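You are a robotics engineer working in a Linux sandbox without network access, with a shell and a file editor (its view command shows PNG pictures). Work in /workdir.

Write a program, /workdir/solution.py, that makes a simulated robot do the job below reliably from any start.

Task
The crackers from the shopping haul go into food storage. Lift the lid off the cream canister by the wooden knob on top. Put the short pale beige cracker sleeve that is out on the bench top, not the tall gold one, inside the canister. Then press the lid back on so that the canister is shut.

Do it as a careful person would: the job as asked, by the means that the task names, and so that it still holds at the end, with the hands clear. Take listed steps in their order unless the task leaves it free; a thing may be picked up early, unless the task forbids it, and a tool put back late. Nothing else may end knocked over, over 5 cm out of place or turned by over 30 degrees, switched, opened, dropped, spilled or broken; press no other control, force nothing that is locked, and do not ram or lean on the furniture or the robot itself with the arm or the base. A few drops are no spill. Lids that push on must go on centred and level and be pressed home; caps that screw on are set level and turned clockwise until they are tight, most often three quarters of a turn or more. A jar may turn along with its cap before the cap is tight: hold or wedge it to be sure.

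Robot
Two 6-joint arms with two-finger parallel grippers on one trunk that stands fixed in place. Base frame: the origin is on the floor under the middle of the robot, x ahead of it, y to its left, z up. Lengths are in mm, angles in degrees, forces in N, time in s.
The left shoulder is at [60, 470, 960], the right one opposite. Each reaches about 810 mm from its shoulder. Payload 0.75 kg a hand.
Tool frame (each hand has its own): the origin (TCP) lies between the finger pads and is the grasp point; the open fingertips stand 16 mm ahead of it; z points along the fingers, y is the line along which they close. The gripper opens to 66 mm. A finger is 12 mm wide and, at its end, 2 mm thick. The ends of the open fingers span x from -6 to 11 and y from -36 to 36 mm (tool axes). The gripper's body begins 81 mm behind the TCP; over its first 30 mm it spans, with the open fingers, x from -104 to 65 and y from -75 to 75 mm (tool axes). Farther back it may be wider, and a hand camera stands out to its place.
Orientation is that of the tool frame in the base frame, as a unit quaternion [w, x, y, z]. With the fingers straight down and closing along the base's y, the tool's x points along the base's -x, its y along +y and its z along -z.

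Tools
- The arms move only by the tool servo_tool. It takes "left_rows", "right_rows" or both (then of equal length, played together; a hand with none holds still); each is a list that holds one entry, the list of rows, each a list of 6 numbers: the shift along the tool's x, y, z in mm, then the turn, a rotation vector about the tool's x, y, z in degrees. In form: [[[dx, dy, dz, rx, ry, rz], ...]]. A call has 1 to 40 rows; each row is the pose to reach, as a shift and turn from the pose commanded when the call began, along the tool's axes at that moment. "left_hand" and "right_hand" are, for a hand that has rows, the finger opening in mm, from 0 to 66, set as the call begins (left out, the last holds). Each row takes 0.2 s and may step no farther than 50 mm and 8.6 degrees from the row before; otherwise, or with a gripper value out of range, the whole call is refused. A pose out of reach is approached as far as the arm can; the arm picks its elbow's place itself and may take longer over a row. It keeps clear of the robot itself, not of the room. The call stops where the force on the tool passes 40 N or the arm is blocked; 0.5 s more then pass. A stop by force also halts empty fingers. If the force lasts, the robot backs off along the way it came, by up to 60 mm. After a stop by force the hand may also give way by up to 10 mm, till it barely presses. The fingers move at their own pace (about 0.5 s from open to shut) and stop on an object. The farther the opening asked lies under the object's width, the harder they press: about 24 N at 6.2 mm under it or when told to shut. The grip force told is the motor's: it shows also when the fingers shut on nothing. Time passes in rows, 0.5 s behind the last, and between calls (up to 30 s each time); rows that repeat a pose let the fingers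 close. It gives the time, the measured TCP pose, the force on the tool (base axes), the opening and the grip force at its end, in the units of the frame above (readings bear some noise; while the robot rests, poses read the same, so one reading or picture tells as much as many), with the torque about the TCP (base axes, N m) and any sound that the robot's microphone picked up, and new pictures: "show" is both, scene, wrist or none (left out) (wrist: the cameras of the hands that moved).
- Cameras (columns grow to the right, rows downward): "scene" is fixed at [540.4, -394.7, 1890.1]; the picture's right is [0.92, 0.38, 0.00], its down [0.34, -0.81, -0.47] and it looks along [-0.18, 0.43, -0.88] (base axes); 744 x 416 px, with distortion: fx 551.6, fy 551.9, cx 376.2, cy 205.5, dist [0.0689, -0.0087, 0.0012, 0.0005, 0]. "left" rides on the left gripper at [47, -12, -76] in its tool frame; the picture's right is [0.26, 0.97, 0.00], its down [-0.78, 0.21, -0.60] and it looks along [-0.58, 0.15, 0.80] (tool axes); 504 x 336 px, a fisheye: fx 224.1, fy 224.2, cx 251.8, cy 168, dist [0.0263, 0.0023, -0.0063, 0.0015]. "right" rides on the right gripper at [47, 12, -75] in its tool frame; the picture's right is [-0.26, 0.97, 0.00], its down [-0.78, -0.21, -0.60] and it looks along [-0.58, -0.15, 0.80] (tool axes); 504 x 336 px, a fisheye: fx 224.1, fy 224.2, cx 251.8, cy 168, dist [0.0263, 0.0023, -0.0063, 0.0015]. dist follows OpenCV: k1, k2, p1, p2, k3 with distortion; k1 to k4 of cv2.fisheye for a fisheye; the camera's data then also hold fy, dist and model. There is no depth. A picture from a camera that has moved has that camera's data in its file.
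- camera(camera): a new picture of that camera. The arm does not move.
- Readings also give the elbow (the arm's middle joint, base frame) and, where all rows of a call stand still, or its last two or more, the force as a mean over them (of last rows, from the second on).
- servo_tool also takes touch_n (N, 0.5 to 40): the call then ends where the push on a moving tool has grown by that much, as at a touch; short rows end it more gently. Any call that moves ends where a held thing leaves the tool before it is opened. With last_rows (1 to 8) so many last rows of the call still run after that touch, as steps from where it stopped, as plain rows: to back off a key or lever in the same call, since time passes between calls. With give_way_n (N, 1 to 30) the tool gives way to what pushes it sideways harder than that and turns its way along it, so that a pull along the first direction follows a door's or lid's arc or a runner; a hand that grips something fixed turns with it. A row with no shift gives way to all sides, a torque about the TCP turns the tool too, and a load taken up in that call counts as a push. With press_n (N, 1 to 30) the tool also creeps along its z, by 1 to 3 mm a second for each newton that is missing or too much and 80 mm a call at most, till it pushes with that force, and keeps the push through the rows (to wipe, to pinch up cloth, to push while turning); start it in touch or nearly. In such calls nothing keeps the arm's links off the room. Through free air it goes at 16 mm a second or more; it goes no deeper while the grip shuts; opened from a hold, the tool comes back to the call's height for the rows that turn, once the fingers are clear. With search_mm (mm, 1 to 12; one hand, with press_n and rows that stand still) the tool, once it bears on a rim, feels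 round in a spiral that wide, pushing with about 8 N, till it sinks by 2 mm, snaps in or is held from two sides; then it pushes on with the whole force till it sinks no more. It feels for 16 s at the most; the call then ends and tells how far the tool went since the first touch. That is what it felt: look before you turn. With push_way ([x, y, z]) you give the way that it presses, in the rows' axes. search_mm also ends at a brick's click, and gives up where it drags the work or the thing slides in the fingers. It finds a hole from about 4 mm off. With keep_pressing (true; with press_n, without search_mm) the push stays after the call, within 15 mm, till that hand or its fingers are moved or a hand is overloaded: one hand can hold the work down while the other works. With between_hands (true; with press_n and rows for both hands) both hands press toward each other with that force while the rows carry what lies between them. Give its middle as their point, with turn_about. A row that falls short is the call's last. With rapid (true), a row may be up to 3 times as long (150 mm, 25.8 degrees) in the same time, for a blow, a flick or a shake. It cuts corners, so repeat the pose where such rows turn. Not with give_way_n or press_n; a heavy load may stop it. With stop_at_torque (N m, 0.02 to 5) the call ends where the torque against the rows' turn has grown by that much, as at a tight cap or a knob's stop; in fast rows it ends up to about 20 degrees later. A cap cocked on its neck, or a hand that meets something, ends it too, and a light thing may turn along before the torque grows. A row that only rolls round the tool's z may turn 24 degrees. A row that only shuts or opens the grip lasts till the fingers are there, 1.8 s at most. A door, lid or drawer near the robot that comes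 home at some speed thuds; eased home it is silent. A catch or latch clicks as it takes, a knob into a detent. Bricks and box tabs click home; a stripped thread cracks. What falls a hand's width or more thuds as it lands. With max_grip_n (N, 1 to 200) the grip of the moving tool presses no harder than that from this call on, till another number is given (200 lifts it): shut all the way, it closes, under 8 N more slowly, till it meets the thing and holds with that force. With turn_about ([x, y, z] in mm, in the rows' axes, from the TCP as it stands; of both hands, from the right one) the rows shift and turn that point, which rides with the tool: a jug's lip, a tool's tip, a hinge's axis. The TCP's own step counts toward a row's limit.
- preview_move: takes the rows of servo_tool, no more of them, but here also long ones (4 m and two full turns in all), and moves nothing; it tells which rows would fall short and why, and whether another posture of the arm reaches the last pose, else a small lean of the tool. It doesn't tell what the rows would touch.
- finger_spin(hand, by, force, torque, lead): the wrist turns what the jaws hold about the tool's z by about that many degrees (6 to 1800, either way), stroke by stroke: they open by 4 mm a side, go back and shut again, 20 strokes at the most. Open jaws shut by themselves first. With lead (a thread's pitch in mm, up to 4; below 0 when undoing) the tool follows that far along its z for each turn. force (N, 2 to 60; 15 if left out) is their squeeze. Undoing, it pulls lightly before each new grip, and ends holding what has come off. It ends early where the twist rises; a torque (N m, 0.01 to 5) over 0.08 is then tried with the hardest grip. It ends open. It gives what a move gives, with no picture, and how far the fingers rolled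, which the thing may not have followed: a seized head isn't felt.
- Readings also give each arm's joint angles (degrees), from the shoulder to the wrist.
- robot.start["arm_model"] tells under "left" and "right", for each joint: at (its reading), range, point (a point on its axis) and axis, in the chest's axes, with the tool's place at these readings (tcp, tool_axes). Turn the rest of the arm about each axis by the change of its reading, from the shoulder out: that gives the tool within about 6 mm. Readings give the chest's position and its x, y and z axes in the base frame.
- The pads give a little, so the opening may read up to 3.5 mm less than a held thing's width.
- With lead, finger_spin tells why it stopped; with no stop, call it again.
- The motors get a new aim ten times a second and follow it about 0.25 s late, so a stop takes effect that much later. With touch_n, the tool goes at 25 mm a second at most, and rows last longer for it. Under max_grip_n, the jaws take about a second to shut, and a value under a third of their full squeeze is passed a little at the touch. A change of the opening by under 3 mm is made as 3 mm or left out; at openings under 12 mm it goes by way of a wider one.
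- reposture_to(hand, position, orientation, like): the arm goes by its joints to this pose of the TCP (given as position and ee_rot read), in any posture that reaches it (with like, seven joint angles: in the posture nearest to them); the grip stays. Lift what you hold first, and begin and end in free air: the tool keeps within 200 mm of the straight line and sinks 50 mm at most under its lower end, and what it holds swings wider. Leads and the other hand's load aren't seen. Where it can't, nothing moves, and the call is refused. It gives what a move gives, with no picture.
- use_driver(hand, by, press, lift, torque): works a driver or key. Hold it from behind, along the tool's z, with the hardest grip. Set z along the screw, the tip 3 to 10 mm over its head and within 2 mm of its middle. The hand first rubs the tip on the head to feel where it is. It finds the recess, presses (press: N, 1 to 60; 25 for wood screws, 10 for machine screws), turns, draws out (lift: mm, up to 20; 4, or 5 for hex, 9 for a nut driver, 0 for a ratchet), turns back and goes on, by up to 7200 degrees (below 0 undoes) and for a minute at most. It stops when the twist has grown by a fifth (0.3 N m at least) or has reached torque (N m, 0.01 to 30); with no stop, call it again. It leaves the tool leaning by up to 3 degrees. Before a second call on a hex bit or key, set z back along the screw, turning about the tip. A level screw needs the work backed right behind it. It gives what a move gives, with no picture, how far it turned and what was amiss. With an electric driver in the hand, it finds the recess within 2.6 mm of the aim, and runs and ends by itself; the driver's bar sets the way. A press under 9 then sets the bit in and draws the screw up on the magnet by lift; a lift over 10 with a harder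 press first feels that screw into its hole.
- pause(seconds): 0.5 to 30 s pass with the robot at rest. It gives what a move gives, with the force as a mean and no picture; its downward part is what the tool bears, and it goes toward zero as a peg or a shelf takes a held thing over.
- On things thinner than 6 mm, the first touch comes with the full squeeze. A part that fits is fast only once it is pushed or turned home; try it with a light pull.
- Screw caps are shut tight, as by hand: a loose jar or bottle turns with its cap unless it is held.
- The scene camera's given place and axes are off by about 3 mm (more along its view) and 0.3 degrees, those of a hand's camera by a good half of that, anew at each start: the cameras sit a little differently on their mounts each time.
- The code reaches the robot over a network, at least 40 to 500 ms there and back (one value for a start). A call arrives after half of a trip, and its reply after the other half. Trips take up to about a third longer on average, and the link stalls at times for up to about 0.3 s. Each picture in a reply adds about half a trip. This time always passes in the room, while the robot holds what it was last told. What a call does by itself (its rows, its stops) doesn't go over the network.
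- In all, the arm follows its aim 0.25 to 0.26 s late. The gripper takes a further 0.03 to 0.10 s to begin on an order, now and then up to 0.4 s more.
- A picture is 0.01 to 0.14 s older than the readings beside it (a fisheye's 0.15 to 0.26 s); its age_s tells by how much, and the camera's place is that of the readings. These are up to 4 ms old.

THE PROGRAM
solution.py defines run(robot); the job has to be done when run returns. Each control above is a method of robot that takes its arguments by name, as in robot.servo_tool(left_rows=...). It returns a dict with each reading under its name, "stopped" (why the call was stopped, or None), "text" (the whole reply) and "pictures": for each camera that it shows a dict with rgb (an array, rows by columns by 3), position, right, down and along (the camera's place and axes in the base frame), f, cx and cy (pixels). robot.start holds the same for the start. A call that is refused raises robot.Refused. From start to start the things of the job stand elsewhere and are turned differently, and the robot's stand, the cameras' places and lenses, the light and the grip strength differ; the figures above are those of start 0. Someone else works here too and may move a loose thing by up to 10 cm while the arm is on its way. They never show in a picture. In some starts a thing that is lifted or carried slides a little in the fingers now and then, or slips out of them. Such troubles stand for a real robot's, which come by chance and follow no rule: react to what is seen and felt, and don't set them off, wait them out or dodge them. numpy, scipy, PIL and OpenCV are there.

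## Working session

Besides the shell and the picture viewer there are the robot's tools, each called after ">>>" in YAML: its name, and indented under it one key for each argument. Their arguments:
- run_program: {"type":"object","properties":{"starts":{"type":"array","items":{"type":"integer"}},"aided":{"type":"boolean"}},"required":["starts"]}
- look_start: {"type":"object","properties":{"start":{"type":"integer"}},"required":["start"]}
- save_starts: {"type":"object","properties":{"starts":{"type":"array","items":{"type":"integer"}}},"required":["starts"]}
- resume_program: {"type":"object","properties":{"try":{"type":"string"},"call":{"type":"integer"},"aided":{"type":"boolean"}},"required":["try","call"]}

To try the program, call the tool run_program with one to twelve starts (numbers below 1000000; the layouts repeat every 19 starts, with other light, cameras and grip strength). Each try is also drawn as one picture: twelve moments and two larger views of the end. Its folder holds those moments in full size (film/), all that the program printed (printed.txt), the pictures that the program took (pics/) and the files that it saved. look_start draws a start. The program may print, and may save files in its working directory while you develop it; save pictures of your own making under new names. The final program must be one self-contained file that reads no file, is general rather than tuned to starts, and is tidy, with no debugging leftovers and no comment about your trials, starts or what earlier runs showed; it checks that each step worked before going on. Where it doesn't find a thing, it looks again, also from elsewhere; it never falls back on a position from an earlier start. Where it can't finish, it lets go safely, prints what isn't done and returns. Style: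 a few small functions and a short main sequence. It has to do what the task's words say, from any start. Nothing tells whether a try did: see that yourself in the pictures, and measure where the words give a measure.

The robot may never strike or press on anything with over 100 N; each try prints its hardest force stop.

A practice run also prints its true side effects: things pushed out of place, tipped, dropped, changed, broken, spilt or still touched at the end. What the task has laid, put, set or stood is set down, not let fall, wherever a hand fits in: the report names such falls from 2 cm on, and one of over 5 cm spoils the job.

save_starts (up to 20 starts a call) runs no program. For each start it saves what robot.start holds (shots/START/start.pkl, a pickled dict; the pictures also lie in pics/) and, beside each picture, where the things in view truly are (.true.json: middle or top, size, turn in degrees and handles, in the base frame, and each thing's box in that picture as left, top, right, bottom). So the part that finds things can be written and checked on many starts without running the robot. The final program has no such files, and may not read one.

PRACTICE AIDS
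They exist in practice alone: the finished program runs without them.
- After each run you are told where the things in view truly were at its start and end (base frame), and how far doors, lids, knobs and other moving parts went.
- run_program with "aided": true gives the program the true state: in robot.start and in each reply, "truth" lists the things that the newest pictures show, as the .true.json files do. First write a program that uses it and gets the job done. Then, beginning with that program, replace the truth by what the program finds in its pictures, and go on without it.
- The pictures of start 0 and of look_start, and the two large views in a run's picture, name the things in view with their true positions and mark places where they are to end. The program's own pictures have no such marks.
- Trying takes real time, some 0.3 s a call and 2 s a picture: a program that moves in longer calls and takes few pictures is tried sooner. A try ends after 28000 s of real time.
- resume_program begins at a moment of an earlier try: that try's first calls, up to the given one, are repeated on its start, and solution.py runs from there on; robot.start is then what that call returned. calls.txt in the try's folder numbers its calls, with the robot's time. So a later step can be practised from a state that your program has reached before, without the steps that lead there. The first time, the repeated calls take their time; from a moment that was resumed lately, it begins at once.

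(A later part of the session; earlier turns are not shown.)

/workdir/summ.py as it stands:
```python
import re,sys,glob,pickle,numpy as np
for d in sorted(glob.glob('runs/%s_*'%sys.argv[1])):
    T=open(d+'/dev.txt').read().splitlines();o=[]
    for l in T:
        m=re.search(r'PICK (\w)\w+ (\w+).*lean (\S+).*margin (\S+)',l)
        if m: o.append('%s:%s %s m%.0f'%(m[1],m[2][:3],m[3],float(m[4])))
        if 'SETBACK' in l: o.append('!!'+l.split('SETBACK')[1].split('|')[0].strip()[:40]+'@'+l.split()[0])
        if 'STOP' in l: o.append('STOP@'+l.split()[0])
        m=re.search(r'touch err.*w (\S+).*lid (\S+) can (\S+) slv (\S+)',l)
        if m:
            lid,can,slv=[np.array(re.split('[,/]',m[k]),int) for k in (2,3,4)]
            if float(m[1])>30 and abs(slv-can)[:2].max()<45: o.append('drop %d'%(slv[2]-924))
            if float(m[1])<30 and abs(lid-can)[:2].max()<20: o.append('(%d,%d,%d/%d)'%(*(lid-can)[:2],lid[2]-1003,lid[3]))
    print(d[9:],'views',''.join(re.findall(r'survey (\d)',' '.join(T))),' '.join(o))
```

```bash
cd /workdir; python summ.py 021; for s in 44 52 53; do grep -B3 -A2 -m1 STOP runs/021_start$s/dev.txt | cut -c1-200; echo; done; grep -B2 -A2 SETBACK runs/021_start54/dev.txt | cut -c1-200
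```

```text
start41 views 3333333 r:lid 40+0 m22 l:sho 44+0 m22 r:sho 44+22 m16 drop 22 r:lid 40+0 m22 (0,0,1/0) (0,0,0/0)
start44 views 333333333 r:lid 32+0 m22 l:sho 30+0 m22 r:sho 37+12 m22 drop 19 r:lid 32+0 m22 STOP@132 !!the right arm was stopped in row 10 (rig@132 r:lid 32+0 m22 (1,-2,9/5) (1,-4,6/8) (1,-4,6/8) (1,-4,6/8) (-4,-6,40/8) (-2,-7,11/7) (-1,-6,7/10) (0,-5,7/10) (0,-6,7/10) (-5,-6,39/10) (-3,-7,13/2) (-5,-8,39/1) (-2,-7,13/1) (-6,-8,37/1) (-4,-8,14/0) (-6,-8,39/2) !!the lid did not snap home@213 (-10,-5,47/26) r:lid 32+0 m22 (1,0,3/1) (0,0,0/1)
start45 views 3333333 r:lid 40+0 m22 l:sho 30+0 m22 r:sho 37+22 m21 drop 7 r:lid 40+0 m22 (2,1,5/6) (1,0,3/4) (0,0,0/1)
start46 views 3333333 r:lid 32+0 m22 l:sho 30+0 m22 r:sho 30+22 m22 drop 7 r:lid 32+0 m22 (-2,0,5/2) (0,0,0/1)
start47 views 3333333 r:lid 40+0 m22 l:sho 30+0 m22 r:sho 44+12 m18 drop 19 r:lid 40+0 m22 (0,0,4/0) (0,0,0/0)
start48 views 3333333 r:lid 32+0 m22 l:sho 30+0 m22 r:sho 30+12 m22 drop 10 r:lid 32+0 m22 (2,-1,4/6) (1,1,1/2) (1,0,0/1)
start49 views 3333333 r:lid 32+0 m22 l:sho 30+0 m22 r:sho 30+12 m22 drop 13 r:lid 32+0 m22 (-1,2,12/3) (-2,-3,38/3) (0,-2,9/5) (-2,-3,7/7) (-1,-2,5/6) (-1,-2,3/4) (-3,-3,42/3) (-2,-1,10/5) (-1,0,1/2)
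start50 views 3333333 r:lid 32+0 m22 l:sho 30+0 m22 r:sho 30+12 m16 drop 16 r:lid 32+0 m22 (0,1,3/0) (0,0,0/0)
start51 views 3333333 r:lid 40+0 m22 l:sho 37+0 m22 r:sho 37+22 m13 drop 10 r:lid 40+0 m22 (0,0,5/1) (0,0,0/1)
start52 views 33333333 r:lid 32+0 m22 l:sho 30+0 m22 r:sho 30+22 m9 drop 8 r:lid 32+0 m22 STOP@136 !!the right arm was stopped in row 24 (rig@136 r:lid 32+0 m22 (0,0,1/0) (0,0,0/0)
start53 views 33333333 r:lid 40+0 m22 l:sho 37+0 m22 r:sho 52+22 m19 drop 22 r:lid 40+0 m22 STOP@134 !!the right arm was stopped in row 15 (rig@134 r:lid 40+0 m22 (0,1,9/1) (0,0,0/1)
start54 views 33333333 r:lid 32+0 m22 l:sho 30+0 m22 r:sho 30+22 m22 drop 5 r:lid 32+0 m22 !!the lid has moved@126 r:lid 32+0 m22 (0,0,2/0) (0,0,0/0)
127    see lid [ 392.3 -309.1  864.2] r[-0.1  0.5 -0. ] 1.00/0.83 tcp [ 387.3 -311.8  908.6] q2 124  | lid 399,-323,882/0 can 397,-139,927/0 slv 406,-132,924/0
129    see lid [ 393.  -309.2  864.6] r[ 0.1 -0.1 -0. ] 1.00/0.84 tcp [ 385.8 -309.3  908.8] q2 123  | lid 399,-323,882/0 can 397,-139,927/0 slv 406,-132,924/0
131    held lid [ 393.5 -306.6  865. ] r[ 0.   0.1 -0. ] 1.00/0.52 in hand [-17.1  -2.5  41.5] w 19.6  | lid 399,-320,882/0 can 397,-139,927/0 slv 406,-132,924/0
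132 STOP stopped in row 10 (right hand): the held thing left the tool; the comm q2 118  | lid 405,-318,882/0 can 397,-139,927/0 slv 406,-132,924/0
132 SETBACK the right arm was stopped in row 10 (right hand): the held thing left the tool; the commanded pose is now the measured one  | lid 405,-318,882/0 can 397,-139,927/0 slv 406,-132,924/0
142 survey 3 views 4.2s lid [ 404 -315  860] 0.81; short [ 405 -128  860] 0.96; tall  [387 225 860] 0.86; canis [ 396 -136  860] 0.99  | lid 405,-318,882/0 can 397,-139,927/0 slv 406,-132,924/0

129    see lid [ 445.6 -281.5  851.1] r[0.2 0.  0. ] 1.00/0.89 tcp [ 437.9 -282.9  940.6] q2 107  | lid 447,-279,882/0 can 446,-92,927/0 slv 456,-95,924/0
133    see lid [ 447.1 -281.2  851.7] r[-0.7 -0.1  0. ] 1.00/0.82 tcp [ 439.8 -280.8  897.9] q2 110  | lid 448,-276,882/0 can 446,-92,927/0 slv 456,-95,924/0
135    held lid [ 446.9 -273.8  851.6] r[-0.2 -0.  -0. ] 1.00/0.46 in hand [-18.4  -2.8  45.5] w 19.7  | lid 448,-270,882/0 can 446,-92,927/0 slv 456,-95,924/0
136 STOP stopped in row 24 (right hand): the held thing left the tool; the comm q2 90  | lid 448,-290,882/0 can 446,-92,927/0 slv 456,-95,924/0
136 SETBACK the right arm was stopped in row 24 (right hand): the held thing left the tool; the commanded pose is now the measured one  | lid 448,-290,882/0 can 446,-92,927/0 slv 456,-95,924/0
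146 survey 3 views 3.8s lid [ 454 -291  860] 0.87; tall  [443 273 860] 0.90; short [460 -99 860] 1.00; canis [450 -96 860] 0.97  | lid 448,-290,882/0 can 446,-92,927/0 slv 456,-95,924/0

129    see lid [ 552.3 -280.4  863.1] r[-0.  -0.2  0. ] 1.00/0.88 tcp [ 547.6 -285.8  951.2] q2 84  | lid 549,-276,882/0 can 549,-96,927/0 slv 555,-99,924/0
131    see lid [ 552.3 -281.   863. ] r[-0.5 -0.   0. ] 1.00/0.81 tcp [ 548.2 -287.4  906. ] q2 87  | lid 549,-276,882/0 can 549,-96,927/0 slv 555,-99,924/0
133    held lid [ 551.4 -280.1  862.9] r[-0.1  0.2  0. ] 1.00/0.47 in hand [-22.3  -0.2  37.7] w 20.1  | lid 548,-275,882/0 can 549,-96,927/0 slv 555,-99,924/0
134 STOP stopped in row 15 (right hand): the held thing left the tool; the comm q2 77  | lid 551,-276,882/0 can 549,-96,927/0 slv 555,-99,924/0
134 SETBACK the right arm was stopped in row 15 (right hand): the held thing left the tool; the commanded pose is now the measured one  | lid 551,-276,882/0 can 549,-96,927/0 slv 555,-99,924/0
145 survey 3 views 4.6s lid [ 551 -275  860] 0.87; short [551 -91 860] 1.00; tall  [534 272 860] 0.86; canis [547 -89 860] 0.98  | lid 551,-276,882/0 can 549,-96,927/0 slv 555,-99,924/0

124 PICK right lid az 7 lean 32+0 swing 0 margin 22.0 goal [404.5 -90.6 981. ]  | lid 397,-274,882/0 can 404,-93,927/0 slv 420,-96,924/0
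126    see lid [ 391.5 -247.9  857. ] r[0. 0. 0.] 0.79/1.00 tcp [ 332.5 -289.3 1130. ] q2 94  | lid 397,-274,882/0 can 404,-93,927/0 slv 420,-96,924/0
126 SETBACK the lid has moved  | lid 397,-274,882/0 can 404,-93,927/0 slv 420,-96,924/0
132 survey 3 views 3.6s lid [ 392 -248  860] 2.00; short [421 -92 860] 1.00; tall  [387 278 860] 0.93; canis [405 -90 860] 0.98  | lid 397,-274,882/0 can 404,-93,927/0 slv 420,-96,924/0
135    see canister [391.3 -70.  858.9] r[ 4.1  1.7 -0.3] 1.00/1.00 tcp [ 332.2 -105.  1130.6] q2 65  | lid 397,-274,882/0 can 404,-93,927/0 slv 420,-96,924/0
```

```bash
cd /workdir && wc -l job.py && sed -n 1,330p job.py
```

```text
877 job.py
"""Takes the lid off the canister, stands the short cracker sleeve inside and presses the lid back on.

Lengths are in mm, angles in degrees, in the robot's base frame.
"""
import re
from dataclasses import dataclass, field, replace
from itertools import product

import cv2
import numpy as np
from scipy.spatial.transform import Rotation

UP = np.array([0.0, 0.0, 1.0])
BENCH = 860.0      # height of the bench top
HIGH = 1130.0      # from this height on, an empty hand is clear of the things
RIM = 135.0        # the canister's height
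SEATED = 121.0     # the lid's lower edge over the canister's foot, when shut
SAG = 0.7          # how far the lid's weight draws the hand back
OPEN = 66
KNOB_IN_HAND = np.array([2.5, 0, 8])      # where the pads hold it best, in the tool frame


class Setback(Exception):
    """A step did not work: back off, look again and start it over."""


# ---------------------------------------------------------------- geometry and shapes

def unit(v):
    return v / np.linalg.norm(v, axis=-1, keepdims=True)


def turn(degrees):
    return Rotation.from_rotvec(degrees, degrees=True).as_matrix()


def rotvec(matrix):
    return Rotation.from_matrix(matrix).as_rotvec(degrees=True)


def heading(degrees):
    return turn(UP * degrees)[:, 0]


def bearing(v):
    return np.degrees(np.arctan2(v[1], v[0]))


def apart(a, b):
    """Distance as seen from above."""
    return np.linalg.norm((a - b)[..., :2], axis=-1)


def at_height(pos, z):
    return np.array([pos[0], pos[1], z])


def plane(centre, half, cell):
    """A level square grid of points."""
    x, y = np.meshgrid(*[np.arange(-half, half + 1, cell)] * 2, indexing="ij")
    return centre + np.dstack([x, y, 0 * x])


def between(start, end, count):
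    """Poses on the straight way from one pose (position, rotation) to another."""
    share = np.arange(1, count + 1)[:, None] / count
    return start[0] + share * (end[0] - start[0]), turn(share * rotvec(end[1] @ start[1].T)) @ start[1]


def lathe(*rings):
    """The corners of a round body, from (radius, height) pairs."""
    a = (np.arange(48) + 0.5) * np.pi / 24
    return np.vstack([np.c_[r * np.cos(a), r * np.sin(a), np.full(48, z)] for r, z in rings])


@dataclass(frozen=True)
class Shape:
    """What a thing looks like. The origin is under its middle. Shapes of one name are equal."""
    name: str
    radius: float = field(compare=False)
    height: float = field(compare=False)
    top: np.ndarray = field(compare=False)      # the border of its top face
    parts: list = field(compare=False)          # (convex body, number of outline points, height up to which they count)
    yaws: range = range(1)


def box_shape(name, length, width, height):
    ring = lathe((3, 0))
    foot = ring + np.sign(ring) * [length / 2 - 3, width / 2 - 3, 0]
    top = foot + UP * height
    parts = [(np.vstack([foot, top]), 80, np.inf), (top, 50, np.inf)]
    return Shape(name, np.hypot(length, width) / 2, height, top, parts, range(0, 180, 10))


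KNOB = lathe((6.4, 33.5), (9.6, 35.9), (10.45, 38.8), (9.6, 41.7), (6.4, 44.1))
CAP = lathe((55.7, 0), (55.7, 14.5), (54.7, 17), (51, 20.3), (8, 23))
BODY = lathe((51, 0), (53, 2.5), (53, RIM))
MOUTH = lathe((51.7, RIM))
LID = Shape("lid", 56, 44, lathe((55.3, 15)), [(CAP, 80, np.inf), (KNOB, 30, np.inf)])
SEATED_LID = replace(LID, parts=[(np.vstack([CAP, BODY - UP * SEATED]), 100, np.inf), LID.parts[1]])
CANISTER = Shape("canister", 56, RIM, MOUTH, [(BODY, 60, RIM - 15), (MOUTH, 80, np.inf)])
SLEEVE = box_shape("short sleeve", 47.3, 43.3, 118.5)
STOWED = replace(SLEEVE, parts=SLEEVE.parts[1:])
TALL = box_shape("tall sleeve", 45.6, 36.2, 197.5)


@dataclass
class Thing:
    shape: Shape
    pos: np.ndarray
    rot: np.ndarray = field(default_factory=lambda: np.eye(3))
    score: float = 0.0        # the share of its visible outline that lay on edges
    seen: float = 0.0         # the share of its outline that was visible

    def place(self, points):
        return points @ self.rot.T + self.pos

    def turned(self, rot, pivot):
        return replace(self, pos=pivot + rot @ (self.pos - pivot), rot=rot @ self.rot)

    def righting(self):
        """The rotation that would stand it upright."""
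        return turn(np.degrees(np.cross(self.rot[:, 2], UP)))

    def merit(self):
        return self.score * self.seen ** 0.15


# ---------------------------------------------------------------- seeing

def sample(image, uv):
    flat = uv.reshape(-1, uv.shape[-2], 2).astype(np.float32)
    return cv2.remap(image, flat, None, cv2.INTER_LINEAR).reshape(uv.shape[:-1] + image.shape[2:])


class View:
    """A picture with its camera. clear marks the pixels that can show the bench or things."""

    def __init__(self, pic):
        self.pic = pic
        self.eye = np.array(pic["position"], float)
        self.axes = np.array([pic["right"], pic["down"], pic["along"]], float)
        self.lab = cv2.cvtColor(cv2.GaussianBlur(pic["rgb"].astype(np.float32) / 255, (0, 0), 0.9), cv2.COLOR_RGB2Lab)
        self.glare = np.clip(cv2.GaussianBlur(pic["rgb"].min(2).astype(np.float32), (0, 0), 1.2) - 249, 0, 2) / 2
        self.tone = (self.lab + self.glare[..., None] * ([99.5, 0, 0] - self.lab)).astype(np.float32) * np.float32([0.4, 1.3, 1.0])
        self.clear = np.ones(self.lab.shape[:2], np.float32)
        self.on_hand = pic["model"] == "fisheye"

    def project(self, points):
        c = (points - self.eye) @ self.axes.T
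        k, r = self.pic["dist"], np.hypot(c[..., 0], c[..., 1]) + 1e-9
        if self.on_hand:
            t = np.minimum(np.arctan2(r, c[..., 2]), 1.6)
            xy = c[..., :2] * (t * np.polyval([k[3], k[2], k[1], k[0], 1], t * t) / r)[..., None]
        else:
            x, y = c[..., 0] / c[..., 2], c[..., 1] / c[..., 2]
            s = x * x + y * y
            g = np.polyval([k[4], k[1], k[0], 1], np.minimum(s, 1.5))
            xy = np.stack([x * g + 2 * k[2] * x * y + k[3] * (s + 2 * x * x),
                           y * g + 2 * k[3] * x * y + k[2] * (s + 2 * y * y)], -1)
        return xy * [self.pic["f"], self.pic["fy"]] + [self.pic["cx"], self.pic["cy"]]

    def shows(self, uv):
        return sample(self.clear, uv) > 0.99

    def colour(self, points):
        return np.median(sample(self.lab, self.project(points)), axis=0)

    def hide(self, thing):
        hull = cv2.convexHull(self.project(thing.place(thing.shape.parts[0][0])).astype(np.int32))
        cv2.fillConvexPoly(self.clear, hull, 0)
        cv2.polylines(self.clear, [hull], True, 0, 9)


def outline(body, eye, count):
    """Evenly spread points, with tangents, on a convex body's outline as seen from eye."""
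    rays = body - eye
    ahead = unit(rays.mean(0))
    flat = (rays @ np.linalg.svd(ahead[None])[2][1:].T) / (rays @ ahead)[:, None]
    ring = cv2.convexHull(flat.astype(np.float32), returnPoints=False).ravel()
    ring = np.r_[ring, ring[0]]
    run = np.r_[0, np.cumsum(np.linalg.norm(np.diff(flat[ring], axis=0), axis=1))]
    at = (np.arange(count) + np.array([[0.5], [0.7], [0.3]])) * run[-1] / count
    points, after, before = np.stack([np.interp(at, run, body[ring, i]) for i in range(3)], -1)
    return points, unit(after - before)


def trace(view, thing):
    """The outline points and tangents of all parts of a thing."""
    traced = []
    for body, count, limit in thing.shape.parts:
        points, tangents = outline(thing.place(body), view.eye, count)
        traced.append(np.hstack([points, tangents])[(points - thing.pos) @ thing.rot[:, 2] < limit])
    return np.hsplit(np.vstack(traced), 2)


def edges(view, points, tangents, reach):
    """For each outline point: the way across it, how far off an edge lies, how clear that is, and if the point shows."""
    uv = view.project(points)
    normal = unit((view.project(points + 0.1 * tangents) - uv)[:, ::-1] * [1, -1] + 1e-12)
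    steps = np.arange(-reach - 1, reach + 1.01, 0.5)
    line = uv[:, None] + steps[:, None] * normal[:, None]
    profile = sample(view.tone, line)
    usable = view.shows(line)
    slope = np.linalg.norm(profile[:, 2:] - profile[:, :-2], axis=2) * usable[:, 2:] * usable[:, :-2]
    peak = (slope[:, 1:-1] >= slope[:, 2:]) & (slope[:, 1:-1] >= slope[:, :-2])
    merit = peak * slope[:, 1:-1] / (slope[:, 1:-1] + 1.0) * (1 - 0.5 * (steps[2:-2] / reach) ** 2)
    best = merit.argmax(1)
    a, b, c = (slope[np.arange(len(uv)), best + i] for i in range(3))
    miss = np.clip(steps[best + 2] + 0.25 * (c - a) / np.maximum(2 * b - a - c, 1e-6), -reach, reach)
    seen = usable[:, np.abs(steps) <= 1.5].all(1) & (sample(view.glare, line).min(1) < 0.5)
    strength = np.clip((b - 0.25) / 0.5, 0, 1) * (merit.max(1) > 0) * (np.minimum(a, c) > 0) * seen
    return normal, miss, strength, seen


def fit(view, thing, rise, tilt, reaches=(12, 8, 6, 4, 3, 2, 2)):
    """Moves a thing till its outline lies on the picture's edges. rise and tilt say how freely."""
    slack = [10, 10, rise, tilt, tilt, 10 if len(thing.shape.yaws) > 1 else 0.01]
    moved, prior = np.zeros(6), np.diag(1 / np.square(slack))
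    for reach in reaches:
        points, tangents = trace(view, thing)
        normal, miss, strength, seen = edges(view, points, tangents, reach)
        pivot = points.mean(0)
        motions = np.array([a + 0 * points for a in np.eye(3)] + [np.cross(np.radians(a), points - pivot) for a in np.eye(3)])
        slopes = ((view.project(points + 0.1 * motions) - view.project(points)) * normal).sum(2).T * 10
        step = np.zeros(6)
        for width in (1.0, 0.6, 0.35, 0.25):
            weighed = slopes.T * strength / (1 + ((miss - slopes @ step) / (width * reach)) ** 2) ** 2
            step = np.linalg.solve(weighed @ slopes + prior, weighed @ miss - prior @ moved)
        score = (strength * (np.abs(miss - slopes @ step) < max(1, 170 / np.linalg.norm(pivot - view.eye)))).sum() / max(seen.sum(), 1)
        thing, moved = thing.turned(turn(step[3:]), pivot), moved + step
        thing = replace(thing, pos=thing.pos + step[:3], score=score, seen=seen.mean())
    return thing


def guesses(view, shape, centre, half, count):
    """Poses around centre, at its height, where the picture has edges like the shape's top face."""
    cell, pad = 3, 24
    grid = plane(centre, half + cell * pad, cell)
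    uv = view.project(grid + UP * shape.top[0, 2])
    dx, dy = np.gradient(sample(view.tone, uv), axis=(0, 1))
    clear = cv2.erode(sample(view.clear, uv), np.ones((3, 3)))
    slopes = [np.linalg.norm(dx * np.cos(a) + dy * np.sin(a), axis=2) * clear for a in np.arange(12) * np.pi / 12]
    ridges = [(slopes[i] - slopes[i - 6]) / (slopes[i] + 1.0) for i in range(12)]
    size, votes = len(grid) - 2 * pad, []
    for yaw in shape.yaws:
        points, tangents = outline(shape.top @ turn(UP * yaw).T, UP * 1e4, 32)
        ways = np.round(bearing(tangents.T) / 15 + 6).astype(int) % 12
        cells = np.round(points / cell).astype(int) + pad
        votes.append(sum(ridges[way][i:i + size, j:j + size] for way, (i, j, _) in zip(ways, cells)))
    best, yaws = np.max(votes, axis=0), np.argmax(votes, axis=0)
    peaks = sorted(np.argwhere((best == cv2.dilate(best, np.ones((7, 7)))) & (best > 3)), key=lambda p: -best[tuple(p)])
    return [Thing(shape, grid[i + pad, j + pad], turn(UP * (shape.yaws[yaws[i, j]] + quarter)))
            for i, j in peaks[:count] for quarter in shape.yaws[::9]]


def convincing(view, thing):
    """Enough of the outline fits, and the colours are right."""
    if thing.seen < 0.25:
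        return False
    if thing.shape == LID:
        light, red, yellow = view.colour(thing.place(lathe((4, 42))))
        red += max(light - 75, 0) / 4      # glare washes the wood's red out
        return thing.score > 0.6 and yellow > 14 and red > 3 + max(view.colour(thing.place(CAP * [0.7, 0.7, 1]))[1], 0)
    if thing.shape is CANISTER:
        return thing.score > 0.65 and view.colour(thing.place(lathe((46, RIM))))[0] < 60
    top = thing.place(thing.shape.top * [0.6, 0.6, 1])
    return thing.score > 0.7 and view.colour(top)[0] > 45 and (thing.shape is TALL or view.shows(view.project(top)).mean() > 0.6)


def wrapped(view, thing):
    """A sleeve's top is white, and its wrapper is yellower than the bench right down to its foot."""
    def yellow(points):
        light, _, b = view.colour(points)
        return 100 * b / (light + 16)

    eye = (view.eye - thing.pos) @ thing.rot
    way = np.eye(3)[np.abs(eye[:2]).argmax()] * np.sign(eye)
    face = lathe((5, 0))[::6] * (1 - np.abs(way)) + way * thing.shape.top.max(0)
    if abs(yellow(thing.place(thing.shape.top * [0.6, 0.6, 1])) - yellow(thing.place(lathe((70, 0))))) > 8:
        return False
    if eye @ way - face[0] @ way < 0.15 * eye[2]:
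        return view.colour(thing.place(thing.shape.top * [0.6, 0.6, 1]))[0] > view.colour(thing.place(lathe((70, 0))))[0]
    return yellow(thing.place(face + UP * 30)) > yellow(thing.place(face + way * 10)) + 4


def find(view, shape, centre, half):
    """Where a picture shows a thing of this shape, standing at the height of centre."""
    for guess in guesses(view, shape, centre, half, 30 if len(shape.yaws) > 1 else 10):
        thing = fit(view, guess, 8, 4, (8, 6, 4, 3, 2, 2)) if view.on_hand else fit(view, guess, 3, 0.3, (4, 3, 2, 2))
        if thing.seen > 0.4 + 0.3 * view.on_hand and convincing(view, thing):
            yield thing


def recognise(view):
    """Whatever in a picture looks like a thing of the job."""
    for shape, lift in ((SEATED_LID, SEATED), (LID, 0), (CANISTER, 0), (SLEEVE, 0), (TALL, 0)):
        things = list(find(view, shape, np.array([480, 0, BENCH + lift]), 500))
        if shape is CANISTER:
            things += [sleeve for canister in things for sleeve in find(view, STOWED, canister.pos + UP * 4, 24)]
            things = [thing for thing in things if thing.score > 0.82]
        elif len(shape.yaws) > 1:
            things = [sleeve for sleeve in things if wrapped(view, sleeve)]
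        for thing in things:
            thing = thing.turned(thing.righting(), view.eye)
            if abs(thing.pos[2] - BENCH - lift) < 30 and 250 < thing.pos[0] < 720:
                yield replace(thing, pos=at_height(thing.pos, BENCH + lift), score=thing.score - 0.1 * view.on_hand)


def sort_out(sightings):
    """The best sighting of each thing; where two explain the same place, the rounder or better one."""
    things = {}
    for thing in sorted(sightings, key=lambda thing: thing.merit() + 0.2 * (thing.shape in (LID, CANISTER)), reverse=True):
        met = [other.shape for other in things.values()
               if apart(thing.pos, other.pos) < 0.8 * (thing.shape.radius + other.shape.radius) + 15]
        if met == ([CANISTER] if thing.shape is STOWED else []):
            things.setdefault(thing.shape, thing)
    if LID in things and things[LID].shape is SEATED_LID:
        things[CANISTER] = Thing(CANISTER, things[LID].pos - UP * SEATED)
    return things


def clutter(view, spots, radius):
    """For each spot on the bench: how far from plain it looks within radius."""
    patch = plane(np.zeros(3), radius, 5).reshape(-1, 3)
    uv = view.project(spots[:, None] + patch[apart(patch, 0) < radius])
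    tones = sample(view.tone, uv)
    spread = np.percentile(np.linalg.norm(tones - np.median(tones, axis=1, keepdims=True), axis=2), 95, axis=1)
    return np.where(view.shows(uv).all(1), np.minimum(spread, 15), 15)
```

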